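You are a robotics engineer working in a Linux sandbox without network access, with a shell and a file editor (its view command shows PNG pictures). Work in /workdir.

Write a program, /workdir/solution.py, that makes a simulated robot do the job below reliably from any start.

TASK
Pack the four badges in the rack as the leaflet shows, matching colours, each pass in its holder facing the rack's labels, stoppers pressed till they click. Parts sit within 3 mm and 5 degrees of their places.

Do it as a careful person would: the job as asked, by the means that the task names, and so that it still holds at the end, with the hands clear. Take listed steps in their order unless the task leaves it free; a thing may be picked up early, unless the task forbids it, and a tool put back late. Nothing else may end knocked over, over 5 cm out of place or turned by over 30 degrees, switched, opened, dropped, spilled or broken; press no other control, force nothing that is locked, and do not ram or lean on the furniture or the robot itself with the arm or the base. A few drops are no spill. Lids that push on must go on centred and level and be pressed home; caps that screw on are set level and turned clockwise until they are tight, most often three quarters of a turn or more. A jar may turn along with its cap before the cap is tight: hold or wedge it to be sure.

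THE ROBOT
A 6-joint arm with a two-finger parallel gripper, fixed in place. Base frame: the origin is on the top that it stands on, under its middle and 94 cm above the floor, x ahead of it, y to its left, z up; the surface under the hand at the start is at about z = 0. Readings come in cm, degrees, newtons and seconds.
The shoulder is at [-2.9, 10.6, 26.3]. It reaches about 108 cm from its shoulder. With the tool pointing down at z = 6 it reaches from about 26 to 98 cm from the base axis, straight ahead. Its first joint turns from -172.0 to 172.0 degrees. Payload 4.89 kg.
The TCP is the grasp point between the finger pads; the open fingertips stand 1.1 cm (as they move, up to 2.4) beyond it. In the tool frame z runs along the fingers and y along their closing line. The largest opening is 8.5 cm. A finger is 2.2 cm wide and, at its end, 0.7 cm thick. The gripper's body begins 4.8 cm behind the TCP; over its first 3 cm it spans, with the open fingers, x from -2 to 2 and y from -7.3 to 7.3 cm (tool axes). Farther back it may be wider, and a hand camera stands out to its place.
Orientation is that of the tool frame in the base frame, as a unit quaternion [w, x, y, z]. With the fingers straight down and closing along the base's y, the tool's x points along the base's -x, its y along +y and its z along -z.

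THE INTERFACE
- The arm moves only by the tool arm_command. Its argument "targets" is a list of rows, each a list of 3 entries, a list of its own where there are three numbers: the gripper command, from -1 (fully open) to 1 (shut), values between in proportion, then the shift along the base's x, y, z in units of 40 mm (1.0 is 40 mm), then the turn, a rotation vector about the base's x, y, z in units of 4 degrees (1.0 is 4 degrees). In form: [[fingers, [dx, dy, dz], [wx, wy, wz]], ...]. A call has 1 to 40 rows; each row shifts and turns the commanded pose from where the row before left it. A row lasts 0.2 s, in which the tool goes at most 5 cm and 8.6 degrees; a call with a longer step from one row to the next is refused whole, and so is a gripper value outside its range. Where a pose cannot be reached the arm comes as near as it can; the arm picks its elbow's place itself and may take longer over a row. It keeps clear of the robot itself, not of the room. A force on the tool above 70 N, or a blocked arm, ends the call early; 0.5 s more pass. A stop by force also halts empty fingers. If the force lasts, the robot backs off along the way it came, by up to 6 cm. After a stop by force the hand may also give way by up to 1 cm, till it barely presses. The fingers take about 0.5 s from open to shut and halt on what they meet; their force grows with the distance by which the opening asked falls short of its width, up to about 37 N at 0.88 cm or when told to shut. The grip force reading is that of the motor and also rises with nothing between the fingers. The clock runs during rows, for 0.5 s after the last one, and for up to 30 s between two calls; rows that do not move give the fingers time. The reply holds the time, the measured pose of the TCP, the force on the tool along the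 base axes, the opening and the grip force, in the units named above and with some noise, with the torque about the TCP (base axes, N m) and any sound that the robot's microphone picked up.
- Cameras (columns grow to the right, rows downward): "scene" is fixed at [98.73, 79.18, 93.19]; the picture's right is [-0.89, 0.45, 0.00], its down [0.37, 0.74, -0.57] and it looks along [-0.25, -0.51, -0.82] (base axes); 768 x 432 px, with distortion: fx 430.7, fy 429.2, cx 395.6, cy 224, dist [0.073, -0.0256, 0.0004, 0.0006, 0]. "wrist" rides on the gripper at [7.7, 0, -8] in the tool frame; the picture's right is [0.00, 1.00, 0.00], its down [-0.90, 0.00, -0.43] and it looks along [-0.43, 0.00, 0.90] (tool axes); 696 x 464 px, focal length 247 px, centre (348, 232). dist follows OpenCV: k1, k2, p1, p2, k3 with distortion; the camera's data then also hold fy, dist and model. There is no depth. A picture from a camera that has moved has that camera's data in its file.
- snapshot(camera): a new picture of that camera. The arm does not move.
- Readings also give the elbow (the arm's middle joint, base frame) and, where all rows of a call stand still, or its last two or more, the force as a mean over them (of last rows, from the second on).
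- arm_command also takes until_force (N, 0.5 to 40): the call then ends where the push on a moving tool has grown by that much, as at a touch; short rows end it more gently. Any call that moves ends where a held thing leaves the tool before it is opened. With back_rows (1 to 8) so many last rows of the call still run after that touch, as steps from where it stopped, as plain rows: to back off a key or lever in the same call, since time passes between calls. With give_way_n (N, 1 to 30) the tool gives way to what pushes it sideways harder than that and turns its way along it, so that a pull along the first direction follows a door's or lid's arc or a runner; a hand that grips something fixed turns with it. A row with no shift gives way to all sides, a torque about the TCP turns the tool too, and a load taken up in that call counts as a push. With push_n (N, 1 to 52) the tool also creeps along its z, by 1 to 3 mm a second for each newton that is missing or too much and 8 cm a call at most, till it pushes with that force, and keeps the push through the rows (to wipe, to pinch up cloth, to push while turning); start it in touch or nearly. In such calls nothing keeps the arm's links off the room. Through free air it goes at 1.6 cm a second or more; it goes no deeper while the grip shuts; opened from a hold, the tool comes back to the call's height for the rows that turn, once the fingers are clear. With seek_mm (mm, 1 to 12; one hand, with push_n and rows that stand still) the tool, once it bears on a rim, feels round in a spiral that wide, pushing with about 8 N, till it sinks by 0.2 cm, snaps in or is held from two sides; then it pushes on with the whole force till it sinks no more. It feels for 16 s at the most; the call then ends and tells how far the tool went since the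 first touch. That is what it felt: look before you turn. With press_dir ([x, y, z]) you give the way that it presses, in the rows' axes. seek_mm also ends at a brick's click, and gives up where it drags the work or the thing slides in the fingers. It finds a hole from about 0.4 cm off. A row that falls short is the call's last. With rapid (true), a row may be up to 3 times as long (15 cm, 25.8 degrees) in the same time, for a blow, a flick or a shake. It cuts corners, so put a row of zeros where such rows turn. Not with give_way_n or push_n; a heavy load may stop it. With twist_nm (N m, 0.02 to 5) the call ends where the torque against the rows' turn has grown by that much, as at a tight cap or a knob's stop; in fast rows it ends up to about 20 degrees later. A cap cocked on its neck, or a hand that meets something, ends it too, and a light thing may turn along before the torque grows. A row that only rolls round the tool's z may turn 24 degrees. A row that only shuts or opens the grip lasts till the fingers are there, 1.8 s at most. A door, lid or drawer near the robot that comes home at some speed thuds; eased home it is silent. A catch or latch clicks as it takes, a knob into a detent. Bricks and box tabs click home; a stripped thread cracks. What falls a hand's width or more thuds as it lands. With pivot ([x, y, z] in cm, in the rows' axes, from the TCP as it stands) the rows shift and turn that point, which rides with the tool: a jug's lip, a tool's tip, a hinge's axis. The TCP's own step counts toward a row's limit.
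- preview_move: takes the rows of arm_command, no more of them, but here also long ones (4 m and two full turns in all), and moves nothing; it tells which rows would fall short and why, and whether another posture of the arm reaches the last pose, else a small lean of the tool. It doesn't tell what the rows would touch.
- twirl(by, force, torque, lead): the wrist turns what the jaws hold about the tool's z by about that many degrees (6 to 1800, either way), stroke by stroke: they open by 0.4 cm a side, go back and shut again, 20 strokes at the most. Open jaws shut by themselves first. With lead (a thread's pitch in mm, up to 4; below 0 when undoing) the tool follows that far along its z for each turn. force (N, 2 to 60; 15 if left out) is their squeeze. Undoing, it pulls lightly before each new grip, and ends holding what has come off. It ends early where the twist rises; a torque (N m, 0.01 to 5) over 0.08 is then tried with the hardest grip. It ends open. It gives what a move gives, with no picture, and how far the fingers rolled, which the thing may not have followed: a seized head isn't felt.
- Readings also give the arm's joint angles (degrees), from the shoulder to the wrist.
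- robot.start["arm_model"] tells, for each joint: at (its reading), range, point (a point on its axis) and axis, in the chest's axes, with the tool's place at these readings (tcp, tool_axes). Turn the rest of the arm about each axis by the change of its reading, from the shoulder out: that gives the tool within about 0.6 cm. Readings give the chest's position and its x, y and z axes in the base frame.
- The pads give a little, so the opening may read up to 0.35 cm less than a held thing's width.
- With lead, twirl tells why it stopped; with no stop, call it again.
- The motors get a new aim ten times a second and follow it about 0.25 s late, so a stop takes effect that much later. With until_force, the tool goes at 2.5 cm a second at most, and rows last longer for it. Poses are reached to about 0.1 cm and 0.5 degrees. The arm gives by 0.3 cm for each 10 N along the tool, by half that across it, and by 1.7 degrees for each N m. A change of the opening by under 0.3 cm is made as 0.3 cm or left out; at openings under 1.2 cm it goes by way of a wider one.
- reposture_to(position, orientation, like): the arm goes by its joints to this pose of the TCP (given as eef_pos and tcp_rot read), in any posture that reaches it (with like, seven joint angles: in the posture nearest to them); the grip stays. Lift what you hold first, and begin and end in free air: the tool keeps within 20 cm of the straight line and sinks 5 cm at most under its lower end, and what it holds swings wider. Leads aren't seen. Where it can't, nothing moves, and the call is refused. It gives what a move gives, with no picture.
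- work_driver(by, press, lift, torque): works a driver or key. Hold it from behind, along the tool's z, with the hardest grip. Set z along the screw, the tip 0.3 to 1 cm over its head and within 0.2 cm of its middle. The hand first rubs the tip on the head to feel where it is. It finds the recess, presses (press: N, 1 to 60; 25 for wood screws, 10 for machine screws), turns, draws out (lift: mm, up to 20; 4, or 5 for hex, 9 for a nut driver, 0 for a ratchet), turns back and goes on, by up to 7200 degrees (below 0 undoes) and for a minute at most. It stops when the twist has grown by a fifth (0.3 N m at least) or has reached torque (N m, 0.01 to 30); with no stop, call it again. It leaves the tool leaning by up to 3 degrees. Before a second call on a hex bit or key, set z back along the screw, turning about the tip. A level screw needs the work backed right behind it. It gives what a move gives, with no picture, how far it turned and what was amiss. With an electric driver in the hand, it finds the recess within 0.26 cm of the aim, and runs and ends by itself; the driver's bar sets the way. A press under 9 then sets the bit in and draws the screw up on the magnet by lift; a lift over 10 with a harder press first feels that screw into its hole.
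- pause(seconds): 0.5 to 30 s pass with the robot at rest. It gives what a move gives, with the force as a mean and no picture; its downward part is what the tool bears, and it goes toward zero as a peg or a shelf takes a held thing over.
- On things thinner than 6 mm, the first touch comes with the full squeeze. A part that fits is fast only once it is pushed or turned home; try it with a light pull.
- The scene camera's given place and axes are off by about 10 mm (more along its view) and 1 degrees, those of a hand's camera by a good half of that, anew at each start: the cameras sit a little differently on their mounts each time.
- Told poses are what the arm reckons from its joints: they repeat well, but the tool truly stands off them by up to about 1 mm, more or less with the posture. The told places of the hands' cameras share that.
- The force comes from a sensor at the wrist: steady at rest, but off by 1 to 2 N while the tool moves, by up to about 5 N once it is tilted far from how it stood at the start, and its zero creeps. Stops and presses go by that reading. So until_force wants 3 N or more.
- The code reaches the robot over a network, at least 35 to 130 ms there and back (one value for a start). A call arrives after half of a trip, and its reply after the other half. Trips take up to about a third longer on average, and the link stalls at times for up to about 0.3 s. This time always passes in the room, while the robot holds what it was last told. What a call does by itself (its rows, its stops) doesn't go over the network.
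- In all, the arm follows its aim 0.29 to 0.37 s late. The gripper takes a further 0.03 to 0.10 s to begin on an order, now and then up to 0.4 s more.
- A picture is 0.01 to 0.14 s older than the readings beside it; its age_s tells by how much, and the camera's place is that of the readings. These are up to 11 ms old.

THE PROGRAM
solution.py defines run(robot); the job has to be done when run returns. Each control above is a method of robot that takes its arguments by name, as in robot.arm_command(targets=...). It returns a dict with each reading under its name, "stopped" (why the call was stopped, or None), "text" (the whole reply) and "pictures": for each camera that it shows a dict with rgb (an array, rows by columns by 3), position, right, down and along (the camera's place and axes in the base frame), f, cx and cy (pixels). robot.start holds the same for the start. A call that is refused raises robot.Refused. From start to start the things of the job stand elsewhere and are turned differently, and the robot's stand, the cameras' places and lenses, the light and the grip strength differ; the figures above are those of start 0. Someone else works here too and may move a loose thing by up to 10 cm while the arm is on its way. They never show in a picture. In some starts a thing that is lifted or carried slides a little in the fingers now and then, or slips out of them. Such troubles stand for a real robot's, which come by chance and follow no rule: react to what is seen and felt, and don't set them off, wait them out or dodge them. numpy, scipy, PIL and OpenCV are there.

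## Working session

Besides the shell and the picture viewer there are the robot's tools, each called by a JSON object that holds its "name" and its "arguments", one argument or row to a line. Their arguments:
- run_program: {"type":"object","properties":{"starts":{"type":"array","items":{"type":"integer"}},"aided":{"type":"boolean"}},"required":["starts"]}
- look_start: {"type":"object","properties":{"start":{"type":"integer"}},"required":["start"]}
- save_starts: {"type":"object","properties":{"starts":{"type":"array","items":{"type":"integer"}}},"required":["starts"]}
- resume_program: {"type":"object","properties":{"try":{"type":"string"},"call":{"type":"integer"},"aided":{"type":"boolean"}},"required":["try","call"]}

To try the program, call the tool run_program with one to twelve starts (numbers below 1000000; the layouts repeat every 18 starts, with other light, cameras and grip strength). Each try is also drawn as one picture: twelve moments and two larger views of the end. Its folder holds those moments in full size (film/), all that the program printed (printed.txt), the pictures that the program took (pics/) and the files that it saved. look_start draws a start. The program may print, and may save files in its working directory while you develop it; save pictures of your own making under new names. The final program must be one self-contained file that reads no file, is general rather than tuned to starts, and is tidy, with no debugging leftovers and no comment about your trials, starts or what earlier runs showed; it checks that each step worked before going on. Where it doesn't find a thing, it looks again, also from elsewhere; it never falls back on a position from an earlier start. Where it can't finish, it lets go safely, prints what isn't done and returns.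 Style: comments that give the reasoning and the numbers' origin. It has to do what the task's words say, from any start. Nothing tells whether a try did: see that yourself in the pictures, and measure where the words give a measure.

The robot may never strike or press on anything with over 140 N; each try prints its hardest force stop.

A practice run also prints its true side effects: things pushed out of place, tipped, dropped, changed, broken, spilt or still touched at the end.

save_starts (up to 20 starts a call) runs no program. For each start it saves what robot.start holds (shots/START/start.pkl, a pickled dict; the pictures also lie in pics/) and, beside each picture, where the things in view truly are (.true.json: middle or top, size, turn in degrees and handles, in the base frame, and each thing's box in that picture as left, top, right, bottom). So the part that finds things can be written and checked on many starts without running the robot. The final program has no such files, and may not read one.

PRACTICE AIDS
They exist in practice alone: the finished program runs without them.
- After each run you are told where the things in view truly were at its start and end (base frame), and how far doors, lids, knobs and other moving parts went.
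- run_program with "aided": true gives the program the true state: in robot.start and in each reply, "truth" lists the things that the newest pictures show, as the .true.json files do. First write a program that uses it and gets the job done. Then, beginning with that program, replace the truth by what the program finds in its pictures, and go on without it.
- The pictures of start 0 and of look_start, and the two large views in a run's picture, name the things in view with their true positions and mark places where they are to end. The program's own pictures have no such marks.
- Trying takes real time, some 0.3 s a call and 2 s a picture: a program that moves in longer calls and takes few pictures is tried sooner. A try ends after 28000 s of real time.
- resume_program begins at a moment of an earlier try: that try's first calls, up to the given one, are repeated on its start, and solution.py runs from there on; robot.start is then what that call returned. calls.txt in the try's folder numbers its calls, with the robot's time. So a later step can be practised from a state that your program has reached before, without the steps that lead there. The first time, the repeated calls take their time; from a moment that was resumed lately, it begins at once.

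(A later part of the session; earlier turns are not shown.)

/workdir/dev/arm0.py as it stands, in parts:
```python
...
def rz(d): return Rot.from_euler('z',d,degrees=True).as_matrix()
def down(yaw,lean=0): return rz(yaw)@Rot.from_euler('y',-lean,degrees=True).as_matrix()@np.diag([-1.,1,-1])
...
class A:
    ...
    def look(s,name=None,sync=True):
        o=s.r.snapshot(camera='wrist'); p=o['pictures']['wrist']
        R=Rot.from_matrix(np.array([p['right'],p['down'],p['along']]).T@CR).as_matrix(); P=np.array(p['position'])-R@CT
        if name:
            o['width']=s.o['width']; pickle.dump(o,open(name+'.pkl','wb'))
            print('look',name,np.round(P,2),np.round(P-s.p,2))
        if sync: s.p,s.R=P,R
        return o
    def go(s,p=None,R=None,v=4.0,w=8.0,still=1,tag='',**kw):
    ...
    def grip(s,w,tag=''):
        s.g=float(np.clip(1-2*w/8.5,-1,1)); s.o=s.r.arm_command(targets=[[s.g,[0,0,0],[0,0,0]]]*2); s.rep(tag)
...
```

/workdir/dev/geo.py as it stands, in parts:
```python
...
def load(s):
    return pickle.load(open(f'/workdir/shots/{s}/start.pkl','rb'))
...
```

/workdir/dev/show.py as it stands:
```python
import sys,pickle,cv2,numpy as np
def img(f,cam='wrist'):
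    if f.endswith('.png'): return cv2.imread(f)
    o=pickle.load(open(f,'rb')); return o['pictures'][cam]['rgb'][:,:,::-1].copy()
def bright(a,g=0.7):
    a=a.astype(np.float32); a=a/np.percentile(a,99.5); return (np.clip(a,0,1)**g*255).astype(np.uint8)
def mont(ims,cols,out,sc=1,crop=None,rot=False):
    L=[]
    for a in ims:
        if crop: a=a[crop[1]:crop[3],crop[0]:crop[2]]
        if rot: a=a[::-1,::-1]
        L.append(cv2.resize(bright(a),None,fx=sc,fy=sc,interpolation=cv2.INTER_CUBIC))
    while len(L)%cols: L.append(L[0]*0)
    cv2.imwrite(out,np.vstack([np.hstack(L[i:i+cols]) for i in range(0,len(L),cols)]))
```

View /workdir/v/a.png

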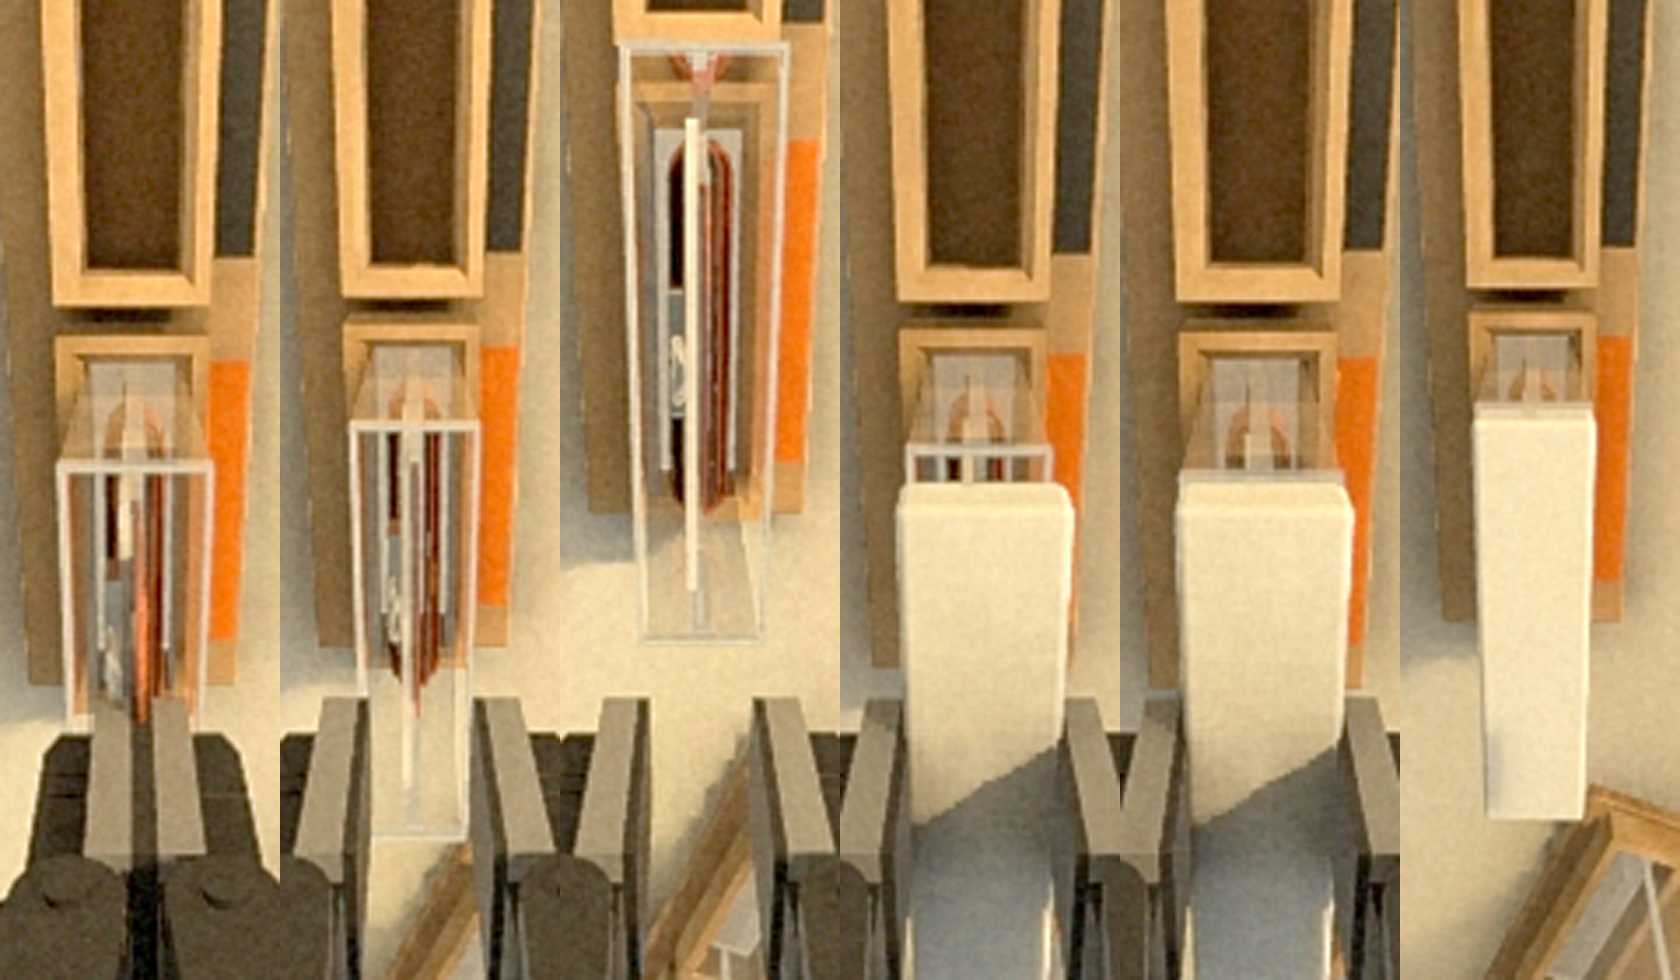

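```bash
cd /workdir; python -c "
import sys,glob; sys.path.insert(0,'dev')
from show import *
fs=sorted(glob.glob('runs/005_start4/st*.pkl'))
mont([img(f) for f in fs],2,'v/a.png',1)
"; ls runs/004_start4/pics | head -50
```

```text
000_scene.json
000_scene.png
000_wrist.json
000_wrist.png
004_wrist.json
004_wrist.png
006_wrist.json
006_wrist.png
008_wrist.json
008_wrist.png
010_wrist.json
010_wrist.png
013_wrist.json
013_wrist.png
015_wrist.json
015_wrist.png
019_wrist.json
019_wrist.png
021_wrist.json
021_wrist.png
026_wrist.json
026_wrist.png
030_wrist.json
030_wrist.png
032_wrist.json
032_wrist.png
036_wrist.json
036_wrist.png
038_wrist.json
038_wrist.png
040_wrist.json
040_wrist.png
045_wrist.json
045_wrist.png
048_wrist.json
048_wrist.png
052_wrist.json
052_wrist.png
054_wrist.json
054_wrist.png
056_wrist.json
056_wrist.png
059_wrist.json
059_wrist.png
061_wrist.json
061_wrist.png
063_wrist.json
063_wrist.pngTraceback (most recent call last):
  File "<string>", line 5, in <module>
    mont([img(f) for f in fs],2,'v/a.png',1)
          ~~~^^^
  File "/workdir/dev/show.py", line 4, in img
    o=pickle.load(open(f,'rb')); return o['pictures'][cam]['rgb'][:,:,::-1].copy()
                                        ~~~~~~~~~~~~~^^^^^
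KeyError: 'wrist'
```

View /workdir/v/a.png

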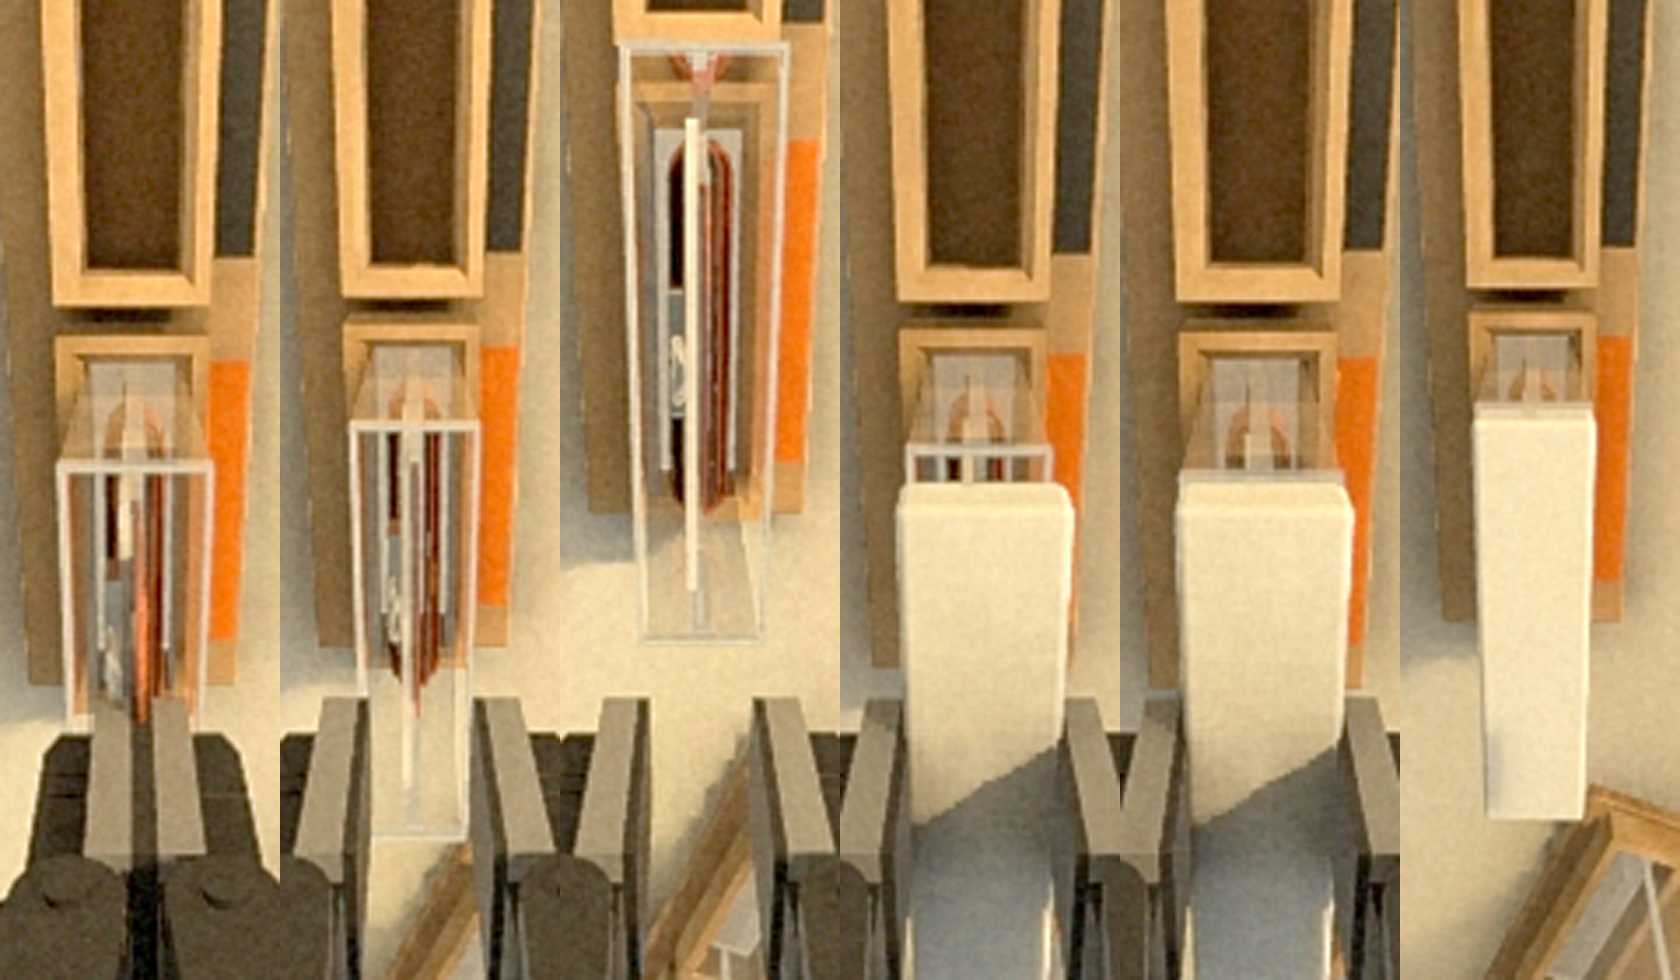

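```bash
cd /workdir; python -c "
import pickle
o=pickle.load(open('runs/005_start4/st0.pkl','rb')); print(o.keys(), o['pictures'].keys())
o=pickle.load(open('runs/005_start4/st1.pkl','rb')); print(o.keys(), o['pictures'].keys())
"; cat dev/arm0.py > solution.py; cat >> solution.py <<'E'
def tr(o,name):
    for t in o.get('truth',[]):
        if name in t['name']: print('   ',t['name'],t['centre'],t['yaw'],t['tilt'],t['foot_top_z'])
def run(robot):
    a=A.__new__(A); a.r=robot; a.g=1; a.o={'width':2.09}; a.look()
    K=np.array([44.965+15.594,-19.877])
    a.p=np.r_[K,16.5]; a.R=down(0)
    a.go(np.r_[K,15.4],down(0),v=0.3,still=2,tag='st')
    for z in np.arange(15.1,12.6,-0.3):
        a.go(np.r_[K,z],down(0),v=0.1,still=2,tag='st'); print(a.o['text'][-400:])
        if a.o['wrist_force'][2]>42: break
    o=a.look('t5',False); tr(o,'stopper')
    a.z(15.0,v=0.3,tag='up'); a.z(15.3,v=0.1,still=2,tag='pull'); a.z(15.6,v=0.1,still=2,tag='pull'); o=a.look('t5b',False); tr(o,'stopper'); a.z(15.0,v=0.1,tag='dn')
    a.grip(4.5,'open'); a.z(24); o=a.look('t6'); tr(o,'stopper')
    a.grip(8.5)
    a.go(np.r_[K+[0,9],22],down(-90)); a.go(np.r_[K+[0,6],14],down(-90,35)); o=a.look('t7'); 
    a.go(np.r_[K+[0,9],11],down(-90,50)); o=a.look('t8'); 
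    a.go(np.r_[K+[0,9],25],down(-90)); a.go([72.6,-26,25],down(-54)); 
    c=np.array([72.6,-34.6,0]); d=rz(-54)@[-1,0,0]
    a.go(c+d*6+[0,0,5],down(-54,30)); a.look('t9'); a.go(c+d*9+[0,0,4],down(-54,45)); a.look('t10')
    a.z(25)
E
```

```text
dict_keys(['stopped', 'text', 'taken', 'truth', 'pictures']) dict_keys(['wrist'])
dict_keys(['stopped', 'text', 'taken', 'truth', 'pictures']) dict_keys(['wrist'])
```

{"name": "resume_program", "arguments": {
  "try": "008_start4",
  "call": 98,
  "aided": true
}}

```text
start 4: the program ran to its end; ended at 170 s after 32 calls; force stops 2, the hardest at 106 N; side effects: none; picture: runs/009_start4/film.png
truly, at the start (base frame, cm): clear badge sleeve middle [92.2, -14.4, 6.8], turned 157.0 degrees; orange lanyard bundle middle [15.7, -40.4, 6.2], turned 166.0 degrees; visitor pass middle [27.7, -32.0, 5.3], turned -180.0 degrees; clear badge sleeve middle [82.4, -10.2, 6.8], turned 157.0 degrees; black lanyard bundle middle [17.8, -32.2, 6.2], turned 166.0 degrees; staff pass middle [27.7, -38.0, 5.3], turned -180.0 degrees; clear badge sleeve middle [89.2, -21.4, 6.8], turned 157.0 degrees; blue lanyard bundle middle [6.4, -38.0, 6.2], turned 166.0 degrees; contractor pass middle [35.3, -32.0, 5.3], turned -180.0 degrees; clear badge sleeve middle [79.4, -17.2, 6.8], turned 157.0 degrees; green lanyard bundle middle [8.5, -29.8, 6.2], turned 166.0 degrees; press pass middle [35.3, -37.8, 5.3], turned -180.0 degrees; sleeve stopper middle [59.7, -36.2, 0.9], turned -20.0 degrees; sleeve stopper middle [85.1, -37.8, 0.9], turned 131.0 degrees; sleeve stopper middle [72.6, -34.6, 0.9], turned 36.0 degrees; sleeve stopper middle [48.8, -32.9, 0.9], turned -12.0 degrees
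truly, at the end (base frame, cm): clear badge sleeve middle [92.2, -14.4, 6.8], turned 157.0 degrees; orange lanyard bundle middle [60.6, -19.9, 6.7], turned -180.0 degrees; visitor pass middle [60.5, -19.9, 6.2], turned -180.0 degrees; clear badge sleeve middle [60.6, -19.9, 7.0], turned -180.0 degrees; black lanyard bundle middle [17.8, -32.2, 6.2], turned 166.0 degrees; staff pass middle [27.7, -38.0, 5.3], turned 180.0 degrees; clear badge sleeve middle [89.2, -21.4, 6.8], turned 157.0 degrees; blue lanyard bundle middle [6.4, -38.0, 6.2], turned 166.0 degrees; contractor pass middle [35.3, -32.0, 5.3], turned 180.0 degrees; clear badge sleeve middle [79.4, -17.2, 6.8], turned 157.0 degrees; green lanyard bundle middle [8.5, -29.8, 6.2], turned 166.0 degrees; press pass middle [35.3, -37.8, 5.3], turned 180.0 degrees; sleeve stopper middle [60.6, -19.9, 13.1], turned 0.0 degrees; sleeve stopper middle [85.1, -37.8, 0.9], turned 131.0 degrees; sleeve stopper middle [72.6, -34.6, 0.9], turned 36.0 degrees; sleeve stopper middle [48.8, -32.9, 0.9], turned -12.0 degrees
4, 14.94] F [0.3, -1.4, 0.5] [-0.3, -0.16, 0.0] w 2.13 32.7  
pull [ 60.56 -19.88  15.3 ] [60.67, -19.93, 15.15] F [-0.6, -1.1, -1.0] [-0.18, -0.05, 0.0] w 2.13 32.6  {'mean force': [-0.47, -1.15, -0.77]}
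pull [ 60.56 -19.88  15.6 ] [60.65, -19.92, 15.52] F [-0.2, -1.4, -1.0] [-0.17, -0.01, 0.0] w 2.13 32.7  {'mean force': [-0.28, -1.67, -1.05]}
look t5b [ 60.54 -19.88  15.45] [-0.02 -0.   -0.15]
    sleeve stopper [60.6, -19.9, 13.7] 0.0 1 [12.9, 14.6]
    sleeve stopper [85.1, -37.8, 0.9] 131.0 0 [0.0, 1.7]
    sleeve stopper [72.6, -34.6, 0.9] 36.0 0 [0.0, 1.7]
    sleeve stopper [48.8, -32.9, 0.9] -12.0 0 [0.0, 1.7]
dn [ 60.56 -19.88  15.  ] [60.65, -19.88, 14.97] F [0.7, -1.7, 1.1] [-0.25, 0.0, 0.02] w 2.13 32.9  
open None [60.66, -19.88, 14.96] F [-0.4, 0.2, 0.1] [-0.04, -0.06, 0.01] w 4.48 0.0  {'mean force': [-0.07, -0.13, 0.26]}
look t6 [ 60.56 -19.85  23.88] [ 0.01  0.02 -0.12]
    sleeve stopper [60.6, -19.8, 13.2] 0.0 0 [12.3, 14.0]
    sleeve stopper [85.1, -37.8, 0.9] 131.0 0 [0.0, 1.7]
    sleeve stopper [72.6, -34.6, 0.9] 36.0 0 [0.0, 1.7]
    sleeve stopper [48.8, -32.9, 0.9] -12.0 0 [0.0, 1.7]
 None [60.66, -19.88, 23.89] F [-0.3, 0.3, -0.5] [-0.04, -0.04, 0.0] w 8.47 0.1  {'mean force': [-0.13, 0.25, -0.51]}
look t7 [ 60.69 -13.81  13.87] [ 0.13  0.07 -0.13]
look t8 [ 60.54 -10.88  11.05] [-0.01 -0.    0.05]
 [ 69.07 -29.75   5.  ] [70.04, -29.01, 9.57] F [-1.5, 0.1, 2.4] [0.17, 0.04, 0.12] w 8.51 0.1 stopped in row 7: the force on the tool passed its limit at 70 N (the readings are from after the stop); the commanded pose is now the measured one {'heard': 'snap', 'stops so far': '1, the hardest at 70 N', 'stopped in row 7': 'the force on the tool passed its limit at 70 N (the readings are from after the stop); the commanded pose is now the measured one'}
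look t9 [ 70.02 -28.93   9.52] [-0.02  0.08 -0.05]
 [ 67.31 -27.32   4.  ] [70.08, -28.94, 12.59] F [-0.7, 1.8, -2.4] [-0.15, -0.13, -0.01] w 8.51 0.0 stopped in row 4: the force on the tool passed its limit at 106 N (the readings are from after the stop); the commanded pose is now the measured one {'stops so far': '2, the hardest at 106 N', 'stopped in row 4': 'the force on the tool passed its limit at 106 N (the readings are from after the stop); the commanded pose is now the measured one'}
look t10 [ 70.03 -28.97  11.98] [-0.05 -0.03 -0.61]
 [ 70.03 -28.97  25.  ] [70.48, -29.31, 25.52] F [-0.9, 0.1, -0.6] [-0.06, -0.14, 0.05] w 8.51 0.0  {'stops so far': '2, the hardest at 106 N'}
```

```bash
cd /workdir; head -60 runs/009_start4/printed.txt | cut -c1-420; python -c "
import sys,glob; sys.path.insert(0,'dev')
from show import *
R='runs/009_start4/'
mont([img(R+f+'.pkl') for f in ['t7','t8','t9','t10']],2,'v/a.png',1.3)
"
```

```text
st [ 60.56 -19.88  15.4 ] [60.64, -19.87, 15.44] F [-0.2, 0.1, 0.4] [-0.02, -0.03, 0.02] w 2.09 32.5  {'mean force': [-0.33, -0.06, 0.26]}
st [ 60.56 -19.88  15.1 ] [60.65, -19.87, 15.13] F [-0.2, -0.3, 1.2] [0.02, -0.02, 0.02] w 2.09 33.2  {'mean force': [-0.21, -0.24, 1.08]}
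: [0.002, 0.001, 1.0, 0.0]
wrist_force: [-0.2, -0.3, 1.2]
mean force: [-0.21, -0.24, 1.08]
ft_torque: [0.02, -0.02, 0.02]
width: 2.09
grasp_force: 33.2
joint angles: [-33.4, 23.7, 0.0, 107.6, 131.5, 89.9, -33.3]
elbow: [20.61, -8.8, 65.21]
joints allow a turn about the tool's z of: [200.0, -140.0]
chest position: [-0.02, -0.02, 26.31]
chest axes: [[1.0, 0.0, 0.0], [0.0, 1.0, 0.0], [0.0, 0.0, 1.0]]
st [ 60.56 -19.88  14.8 ] [60.64, -19.92, 15.06] F [-1.0, -0.2, 6.4] [0.0, 0.04, 0.02] w 2.09 33.2  {'mean force': [-1.22, -0.02, 6.43]}
, 0.001, 1.0, -0.001]
wrist_force: [-1.0, -0.2, 6.4]
mean force: [-1.22, -0.02, 6.43]
ft_torque: [0.0, 0.04, 0.02]
width: 2.09
grasp_force: 33.2
joint angles: [-33.4, 23.8, 0.0, 107.7, 131.7, 89.9, -33.3]
elbow: [20.69, -8.79, 65.2]
joints allow a turn about the tool's z of: [200.0, -140.0]
chest position: [-0.02, -0.02, 26.31]
chest axes: [[1.0, 0.0, 0.0001], [0.0, 1.0, 0.0], [-0.0001, 0.0, 1.0]]
st [ 60.56 -19.88  14.5 ] [60.67, -19.93, 14.97] F [-2.1, 0.8, 11.6] [0.14, 0.08, 0.01] w 2.09 32.5  {'mean force': [-2.02, 0.69, 11.42]}
, 1.0, 0.001]
wrist_force: [-2.1, 0.8, 11.6]
mean force: [-2.02, 0.69, 11.42]
ft_torque: [0.14, 0.08, 0.01]
width: 2.09
grasp_force: 32.5
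joint angles: [-33.4, 24.0, 0.0, 107.6, 131.6, 89.8, -33.3]
elbow: [20.81, -8.91, 65.1]
joints allow a turn about the tool's z of: [200.0, -140.0]
chest position: [-0.03, -0.02, 26.31]
chest axes: [[1.0, 0.0, 0.0002], [0.0, 1.0, -0.0001], [-0.0002, 0.0001, 1.0]]
st [ 60.56 -19.88  14.2 ] [60.7, -19.91, 14.96] F [-2.3, 0.8, 18.2] [0.16, 0.12, 0.02] w 2.13 33.0  {'mean force': [-2.41, 0.75, 18.4]}
1, 1.0, 0.001]
wrist_force: [-2.3, 0.8, 18.2]
mean force: [-2.41, 0.75, 18.4]
ft_torque: [0.16, 0.12, 0.02]
width: 2.13
grasp_force: 33.0
joint angles: [-33.4, 24.0, 0.0, 107.6, 131.7, 89.8, -33.3]
elbow: [20.81, -8.91, 65.1]
joints allow a turn about the tool's z of: [200.0, -140.0]
chest position: [-0.03, -0.02, 26.31]
chest axes: [[1.0, 0.0, 0.0004], [0.0, 1.0, -0.0001], [-0.0004, 0.0001, 1.0]]
st [ 60.56 -19.88  13.9 ] [60.76, -19.92, 14.96] F [-4.1, 1.2, 25.4] [0.16, 0.19, 0.05] w 2.09 32.9  {'mean force': [-4.09, 1.1, 25.44]}
0, 1.0, 0.001]
wrist_force: [-4.1, 1.2, 25.4]
mean force: [-4.09, 1.1, 25.44]
ft_torque: [0.16, 0.19, 0.05]
width: 2.09
grasp_force: 32.9
joint angles: [-33.4, 24.0, 0.0, 107.5, 131.7, 89.8, -33.3]
elbow: [20.81, -8.91, 65.1]
joints allow a turn about the tool's z of: [200.0, -140.0]
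chest position: [-0.03, -0.02, 26.31]
```

View /workdir/v/a.png

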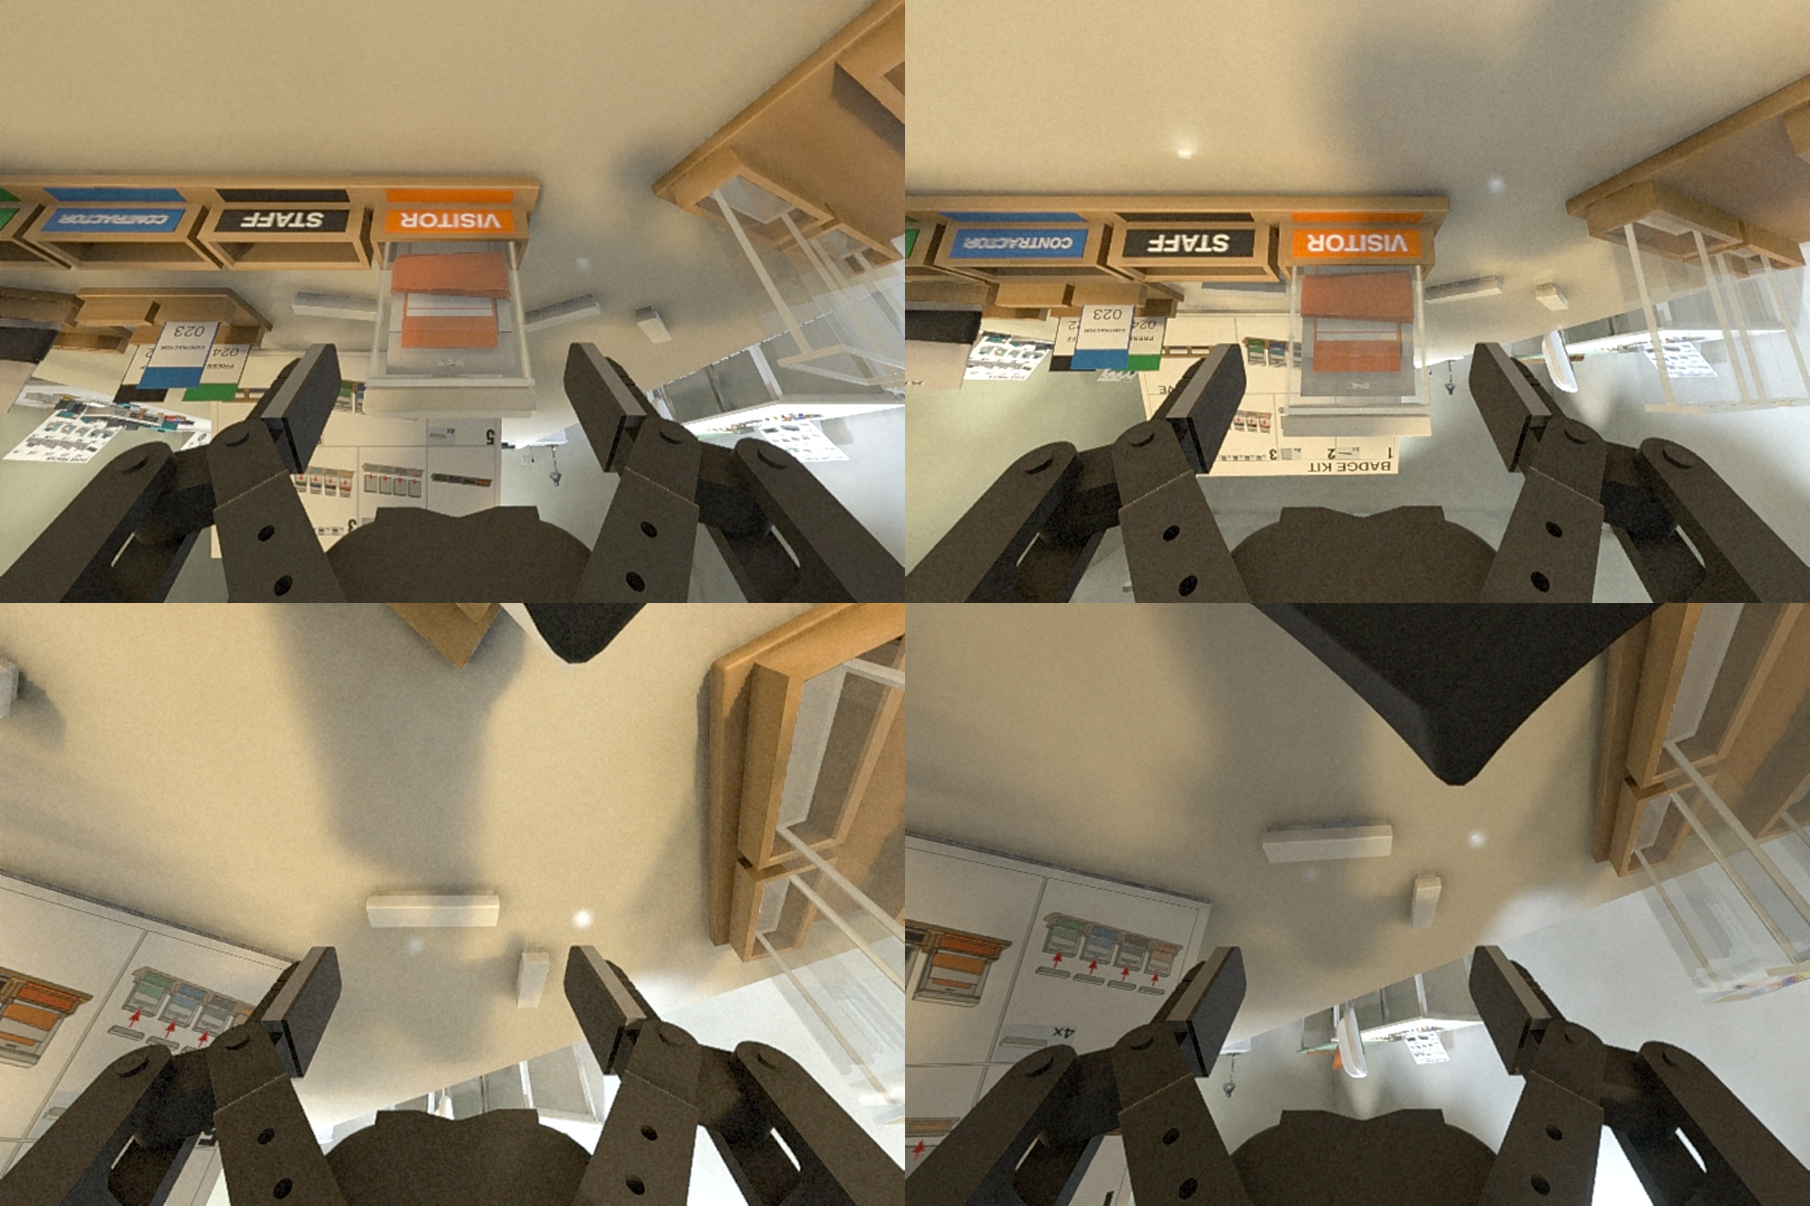

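```bash
cd /workdir; grep -E "^(st|up|pull|look|dn)" runs/009_start4/printed.txt | cut -c1-220;  grep -n "" runs/008_start4/calls.txt | sed -n 84,92p; cat dev/arm0.py > solution.py; cat >> solution.py <<'E'
def tr(o,name):
    for t in o.get('truth',[]):
        if name in t['name'] and t['centre'][2]>3: print('   ',t['name'],t['centre'],t['yaw'],t['tilt'],t['foot_top_z'])
def run(robot):
    a=A.__new__(A); a.r=robot; a.g=1-2*4.5/8.5; a.o={'width':4.5}; a.look()
    K=np.array([44.965+15.594,-19.877])
    a.go([59.7,-36.2,3.05],down(-20),v=1); a.grip(0,'grip stopper'); a.z(6,v=1); a.z(20); a.look('t3')
    a.go(np.r_[K,20],down(0)); a.z(16.5,v=1); o=a.look('t4'); tr(o,'stopper')
    for z in np.arange(15.9,13.6,-0.15):
        a.go(np.r_[K,z],down(0),v=0.1,still=2,tag='st')
        if a.o['wrist_force'][2]>35: break
    o=a.look('t5',False); tr(o,'stopper'); tr(o,'clear')
    a.z(15.3,v=0.3,tag='up'); a.z(15.6,v=0.1,still=2,tag='pull'); a.z(15.9,v=0.1,still=2,tag='pull'); o=a.look('t5b',False); tr(o,'stopper'); tr(o,'clear'); a.z(15.3,v=0.1,tag='dn')
    a.grip(4.5,'open'); a.z(20); o=a.look('t6'); tr(o,'stopper')
    a.grip(0); a.go(np.r_[K,17],down(0))
    for z in np.arange(16.4,14.6,-0.2):
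        a.go(np.r_[K,z],down(0),v=0.1,still=2,tag='top')
        if a.o['wrist_force'][2]>35: break
    a.z(20); o=a.look('t7'); tr(o,'stopper')
E
```

```text
st [ 60.56 -19.88  15.4 ] [60.64, -19.87, 15.44] F [-0.2, 0.1, 0.4] [-0.02, -0.03, 0.02] w 2.09 32.5  {'mean force': [-0.33, -0.06, 0.26]}
st [ 60.56 -19.88  15.1 ] [60.65, -19.87, 15.13] F [-0.2, -0.3, 1.2] [0.02, -0.02, 0.02] w 2.09 33.2  {'mean force': [-0.21, -0.24, 1.08]}
st [ 60.56 -19.88  14.8 ] [60.64, -19.92, 15.06] F [-1.0, -0.2, 6.4] [0.0, 0.04, 0.02] w 2.09 33.2  {'mean force': [-1.22, -0.02, 6.43]}
st [ 60.56 -19.88  14.5 ] [60.67, -19.93, 14.97] F [-2.1, 0.8, 11.6] [0.14, 0.08, 0.01] w 2.09 32.5  {'mean force': [-2.02, 0.69, 11.42]}
st [ 60.56 -19.88  14.2 ] [60.7, -19.91, 14.96] F [-2.3, 0.8, 18.2] [0.16, 0.12, 0.02] w 2.13 33.0  {'mean force': [-2.41, 0.75, 18.4]}
st [ 60.56 -19.88  13.9 ] [60.76, -19.92, 14.96] F [-4.1, 1.2, 25.4] [0.16, 0.19, 0.05] w 2.09 32.9  {'mean force': [-4.09, 1.1, 25.44]}
st [ 60.56 -19.88  13.6 ] [60.77, -19.96, 14.95] F [-6.0, 1.5, 32.5] [0.23, 0.28, 0.05] w 2.09 32.9  {'mean force': [-6.06, 1.66, 32.49]}
st [ 60.56 -19.88  13.3 ] [60.73, -19.98, 14.94] F [-6.0, 1.6, 39.0] [0.19, 0.3, 0.05] w 2.09 32.9  {'mean force': [-6.04, 1.69, 39.02]}
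st [ 60.56 -19.88  13.  ] [60.75, -20.1, 14.91] F [-8.4, 2.0, 47.0] [-0.07, 0.31, -0.01] w 2.13 32.7  {'mean force': [-8.27, 1.98, 47.14]}
look t5 [ 60.67 -20.07  14.86] [ 0.11 -0.19  1.86]
up [ 60.56 -19.88  15.  ] [60.64, -19.94, 14.94] F [0.3, -1.4, 0.5] [-0.3, -0.16, 0.0] w 2.13 32.7  
pull [ 60.56 -19.88  15.3 ] [60.67, -19.93, 15.15] F [-0.6, -1.1, -1.0] [-0.18, -0.05, 0.0] w 2.13 32.6  {'mean force': [-0.47, -1.15, -0.77]}
pull [ 60.56 -19.88  15.6 ] [60.65, -19.92, 15.52] F [-0.2, -1.4, -1.0] [-0.17, -0.01, 0.0] w 2.13 32.7  {'mean force': [-0.28, -1.67, -1.05]}
look t5b [ 60.54 -19.88  15.45] [-0.02 -0.   -0.15]
dn [ 60.56 -19.88  15.  ] [60.65, -19.88, 14.97] F [0.7, -1.7, 1.1] [-0.25, 0.0, 0.02] w 2.13 32.9  
look t6 [ 60.56 -19.85  23.88] [ 0.01  0.02 -0.12]
look t7 [ 60.69 -13.81  13.87] [ 0.13  0.07 -0.13]
look t8 [ 60.54 -10.88  11.05] [-0.01 -0.    0.05]
look t9 [ 70.02 -28.93   9.52] [-0.02  0.08 -0.05]
look t10 [ 70.03 -28.97  11.98] [-0.05 -0.03 -0.61]
84:84 107.7 s arm_command
85:85 109.0 s arm_command
86:86 111.0 s arm_command
87:87 112.7 s arm_command
88:88 112.8 s snapshot
89:89 114.9 s arm_command
90:90 115.0 s snapshot
91:91 116.3 s arm_command
92:92 116.4 s snapshot
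```

{"name": "resume_program", "arguments": {
  "try": "008_start4",
  "call": 88,
  "aided": true
}}

```text
start 4: the program ran to its end; ended at 178 s after 47 calls; force stops 0; side effects: none; picture: runs/010_start4/film.png
truly, at the start (base frame, cm): clear badge sleeve middle [92.2, -14.4, 6.8], turned 157.0 degrees; orange lanyard bundle middle [15.7, -40.4, 6.2], turned 166.0 degrees; visitor pass middle [27.7, -32.0, 5.3], turned -180.0 degrees; clear badge sleeve middle [82.4, -10.2, 6.8], turned 157.0 degrees; black lanyard bundle middle [17.8, -32.2, 6.2], turned 166.0 degrees; staff pass middle [27.7, -38.0, 5.3], turned -180.0 degrees; clear badge sleeve middle [89.2, -21.4, 6.8], turned 157.0 degrees; blue lanyard bundle middle [6.4, -38.0, 6.2], turned 166.0 degrees; contractor pass middle [35.3, -32.0, 5.3], turned -180.0 degrees; clear badge sleeve middle [79.4, -17.2, 6.8], turned 157.0 degrees; green lanyard bundle middle [8.5, -29.8, 6.2], turned 166.0 degrees; press pass middle [35.3, -37.8, 5.3], turned -180.0 degrees; sleeve stopper middle [59.7, -36.2, 0.9], turned -20.0 degrees; sleeve stopper middle [85.1, -37.8, 0.9], turned 131.0 degrees; sleeve stopper middle [72.6, -34.6, 0.9], turned 36.0 degrees; sleeve stopper middle [48.8, -32.9, 0.9], turned -12.0 degrees
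truly, at the end (base frame, cm): clear badge sleeve middle [92.2, -14.4, 6.8], turned 157.0 degrees; orange lanyard bundle middle [60.7, -19.9, 6.7], turned -180.0 degrees; visitor pass middle [60.6, -19.9, 6.2], turned -180.0 degrees; clear badge sleeve middle [60.6, -19.9, 7.0], turned -180.0 degrees; black lanyard bundle middle [17.8, -32.2, 6.2], turned 166.0 degrees; staff pass middle [27.7, -38.0, 5.3], turned 180.0 degrees; clear badge sleeve middle [89.2, -21.4, 6.8], turned 157.0 degrees; blue lanyard bundle middle [6.4, -38.0, 6.2], turned 166.0 degrees; contractor pass middle [35.3, -32.0, 5.3], turned 180.0 degrees; clear badge sleeve middle [79.4, -17.2, 6.8], turned 157.0 degrees; green lanyard bundle middle [8.5, -29.8, 6.2], turned 166.0 degrees; press pass middle [35.3, -37.8, 5.3], turned 180.0 degrees; sleeve stopper middle [60.6, -19.9, 13.1], turned 0.0 degrees; sleeve stopper middle [85.1, -37.8, 0.9], turned 131.0 degrees; sleeve stopper middle [72.6, -34.6, 0.9], turned 36.0 degrees; sleeve stopper middle [48.8, -32.9, 0.9], turned -12.0 degrees
-19.91, 15.21] F [2.8, -0.7, 0.1] [-0.07, -0.32, 0.03] w 2.09 33.2  
pull [ 60.56 -19.88  15.6 ] [60.61, -19.92, 15.47] F [2.3, -0.4, -1.4] [-0.05, -0.36, 0.02] w 2.09 33.1  {'mean force': [2.47, -0.49, -1.67]}
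pull [ 60.56 -19.88  15.9 ] [60.68, -19.89, 15.8] F [1.0, -0.2, -1.5] [-0.1, -0.27, 0.02] w 2.09 32.8  {'mean force': [1.18, -0.25, -1.42]}
look t5b [ 60.59 -19.86  15.77] [ 0.03  0.02 -0.13]
    sleeve stopper [60.6, -19.9, 13.7] 0.0 0 [12.8, 14.5]
    clear badge sleeve [92.2, -14.4, 6.8] 157.0 0 [1.0, 12.6]
    clear badge sleeve [60.5, -19.8, 7.6] 180.0 0 [1.8, 13.4]
    clear badge sleeve [89.2, -21.4, 6.8] 157.0 0 [1.0, 12.6]
    clear badge sleeve [79.4, -17.2, 6.8] 157.0 0 [1.0, 12.6]
dn [ 60.56 -19.88  15.3 ] [60.64, -19.92, 15.26] F [2.0, -0.9, 0.1] [-0.02, -0.35, 0.04] w 2.09 32.6  
open None [60.59, -19.87, 15.24] F [-0.2, 0.0, 0.4] [-0.03, -0.03, 0.0] w 4.48 0.1  {'mean force': [0.2, -0.07, 0.22]}
look t6 [ 60.51 -19.82  19.93] [-0.05  0.06 -0.07]
    sleeve stopper [60.5, -19.8, 13.1] 0.0 0 [12.2, 13.9]
 None [60.63, -19.85, 19.95] F [-0.7, 0.2, -0.4] [-0.03, -0.08, 0.0] w 0.0 26.2  {'mean force': [-0.71, 0.07, -0.57]}
top [ 60.56 -19.88  16.4 ] [60.67, -19.92, 16.38] F [-0.3, -0.2, 0.2] [0.04, -0.04, 0.02] w 0.0 26.8  {'mean force': [-0.19, -0.06, 0.19]}
top [ 60.56 -19.88  16.2 ] [60.65, -19.92, 16.27] F [-0.4, 0.1, 3.0] [0.0, 0.01, 0.01] w 0.0 23.2  {'mean force': [-0.63, 0.01, 2.94]}
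top [ 60.56 -19.88  16.  ] [60.68, -19.96, 16.26] F [-1.1, 0.3, 7.4] [0.0, 0.03, 0.02] w 0.0 23.4  {'mean force': [-1.24, 0.14, 7.24]}
top [ 60.56 -19.88  15.8 ] [60.69, -19.94, 16.25] F [-0.9, 0.2, 11.7] [0.01, 0.01, 0.02] w 0.0 22.4  {'mean force': [-0.8, 0.1, 11.39]}
top [ 60.56 -19.88  15.6 ] [60.74, -19.96, 16.26] F [-1.0, 0.2, 16.2] [0.01, 0.1, 0.01] w 0.0 23.2  {'mean force': [-1.44, 0.12, 16.01]}
top [ 60.56 -19.88  15.4 ] [60.78, -19.98, 16.25] F [-1.6, 0.2, 18.5] [0.04, 0.08, 0.01] w 0.0 23.0  {'mean force': [-1.84, 0.25, 18.48]}
top [ 60.56 -19.88  15.2 ] [60.76, -20.03, 16.24] F [-2.3, 0.0, 22.5] [0.07, 0.03, 0.02] w 0.0 23.2  {'mean force': [-2.25, 0.18, 22.58]}
top [ 60.56 -19.88  15.  ] [60.77, -20.03, 16.24] F [-3.1, 0.2, 27.1] [0.06, 0.1, 0.02] w 0.0 23.2  {'mean force': [-3.35, 0.22, 27.08]}
top [ 60.56 -19.88  14.8 ] [60.77, -20.05, 16.23] F [-4.8, 0.4, 31.7] [0.06, 0.09, 0.03] w 0.0 22.8  {'mean force': [-4.62, 0.44, 31.76]}
look t7 [ 60.55 -19.89  19.92] [-0.01 -0.01 -0.08]
    sleeve stopper [60.6, -19.9, 13.1] 0.0 0 [12.2, 13.9]
```

```bash
cd /workdir; head -30 runs/010_start4/printed.txt | cut -c1-220
```

```text
grip stopper None [59.8, -36.27, 3.08] F [-0.1, 0.2, 0.6] [-0.01, -0.03, 0.01] w 2.09 32.8  {'mean force': [-0.07, 0.17, 0.58]}
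look t3 [ 59.72 -36.24  19.97] [ 0.02 -0.04 -0.03]
look t4 [ 60.59 -19.93  16.49] [ 0.03 -0.05 -0.01]
    sleeve stopper [60.5, -19.9, 14.3] 0.0 0 [13.4, 15.2]
st [ 60.56 -19.88  15.9 ] [60.63, -19.9, 15.98] F [0.0, -0.4, 0.2] [0.05, 0.0, 0.02] w 2.09 32.5  {'mean force': [-0.13, -0.34, 0.24]}
st [ 60.56 -19.88  15.75] [60.59, -19.91, 15.78] F [-0.6, -0.2, 0.0] [0.03, -0.06, 0.02] w 2.09 32.9  {'mean force': [-0.26, -0.26, 0.14]}
st [ 60.56 -19.88  15.6 ] [60.61, -19.88, 15.63] F [0.3, -0.3, 0.9] [0.03, 0.04, 0.01] w 2.09 32.7  {'mean force': [0.2, -0.36, 0.67]}
st [ 60.56 -19.88  15.45] [60.62, -19.9, 15.45] F [0.1, 0.1, 0.2] [-0.01, 0.0, 0.01] w 2.09 32.6  {'mean force': [0.22, -0.08, 0.13]}
st [ 60.56 -19.88  15.3 ] [60.64, -19.87, 15.4] F [-0.5, 0.6, 2.9] [0.03, -0.05, 0.01] w 2.09 32.5  {'mean force': [-0.28, 0.52, 2.65]}
st [ 60.56 -19.88  15.15] [60.66, -19.86, 15.38] F [-0.5, 0.5, 5.3] [0.05, 0.01, 0.01] w 2.09 33.1  {'mean force': [-0.65, 0.59, 5.38]}
st [ 60.56 -19.88  15.  ] [60.7, -19.89, 15.36] F [-1.1, 0.7, 10.0] [0.1, 0.06, 0.02] w 2.09 33.0  {'mean force': [-1.36, 0.84, 9.99]}
st [ 60.56 -19.88  14.85] [60.71, -19.87, 15.36] F [-0.5, 0.6, 12.1] [0.03, 0.04, 0.0] w 2.09 33.2  {'mean force': [-0.51, 0.5, 12.02]}
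st [ 60.56 -19.88  14.7 ] [60.7, -19.91, 15.35] F [-0.7, 0.4, 16.3] [0.11, 0.11, 0.01] w 2.09 32.4  {'mean force': [-0.85, 0.6, 16.22]}
st [ 60.56 -19.88  14.55] [60.71, -19.97, 15.32] F [-0.3, 0.7, 17.8] [0.1, 0.05, 0.0] w 2.09 32.3  {'mean force': [-0.45, 0.75, 17.81]}
st [ 60.56 -19.88  14.4 ] [60.7, -19.92, 15.26] F [-0.7, 0.6, 20.7] [0.18, 0.14, 0.0] w 2.09 33.1  {'mean force': [-0.62, 0.7, 20.72], 'heard': 'snap'}
st [ 60.56 -19.88  14.25] [60.74, -19.97, 15.21] F [-0.7, 1.3, 22.3] [0.19, 0.16, 0.03] w 2.09 32.9  {'mean force': [-0.84, 1.1, 22.42]}
st [ 60.56 -19.88  14.1 ] [60.78, -19.93, 15.2] F [-1.8, 0.4, 26.6] [0.13, 0.17, 0.02] w 2.09 33.1  {'mean force': [-2.07, 0.37, 26.64]}
st [ 60.56 -19.88  13.95] [60.81, -20.01, 15.23] F [-1.7, 1.3, 31.3] [0.1, 0.14, 0.02] w 2.09 32.8  {'mean force': [-2.22, 0.54, 29.38]}
st [ 60.56 -19.88  13.8 ] [60.82, -19.99, 15.22] F [-2.5, 0.5, 33.2] [0.04, 0.09, 0.02] w 2.09 32.5  {'mean force': [-2.49, 0.5, 33.23]}
st [ 60.56 -19.88  13.65] [60.82, -20.01, 15.14] F [-3.7, 1.0, 34.9] [0.04, 0.06, 0.03] w 2.09 32.4  {'mean force': [-3.54, 1.15, 34.89]}
look t5 [ 60.73 -19.99  15.1 ] [ 0.17 -0.11  1.45]
    sleeve stopper [60.7, -20.0, 13.0] 0.0 0 [12.2, 13.9]
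    clear badge sleeve [92.2, -14.4, 6.8] 157.0 0 [1.0, 12.6]
    clear badge sleeve [60.7, -20.0, 7.0] 180.0 0 [1.1, 12.8]
    clear badge sleeve [89.2, -21.4, 6.8] 157.0 0 [1.0, 12.6]
    clear badge sleeve [79.4, -17.2, 6.8] 157.0 0 [1.0, 12.6]
up [ 60.56 -19.88  15.3 ] [60.67, -19.91, 15.21] F [2.8, -0.7, 0.1] [-0.07, -0.32, 0.03] w 2.09 33.2  
pull [ 60.56 -19.88  15.6 ] [60.61, -19.92, 15.47] F [2.3, -0.4, -1.4] [-0.05, -0.36, 0.02] w 2.09 33.1  {'mean force': [2.47, -0.49, -1.67]}
pull [ 60.56 -19.88  15.9 ] [60.68, -19.89, 15.8] F [1.0, -0.2, -1.5] [-0.1, -0.27, 0.02] w 2.09 32.8  {'mean force': [1.18, -0.25, -1.42]}
look t5b [ 60.59 -19.86  15.77] [ 0.03  0.02 -0.13]
```

```bash
cd /workdir; python -c "
import sys,glob; sys.path.insert(0,'dev')
from show import *
ims=[cv2.resize(img(f'shots/{s}/start.pkl','scene'),(640,360),interpolation=cv2.INTER_AREA) for s in range(18)]
for i,a in enumerate(ims): cv2.putText(a,str(i),(5,25),0,0.9,(255,255,255),2)
mont(ims[:9],3,'v/a.png',1); mont(ims[9:],3,'v/b.png',1)
"
```

```text
(no output)
```

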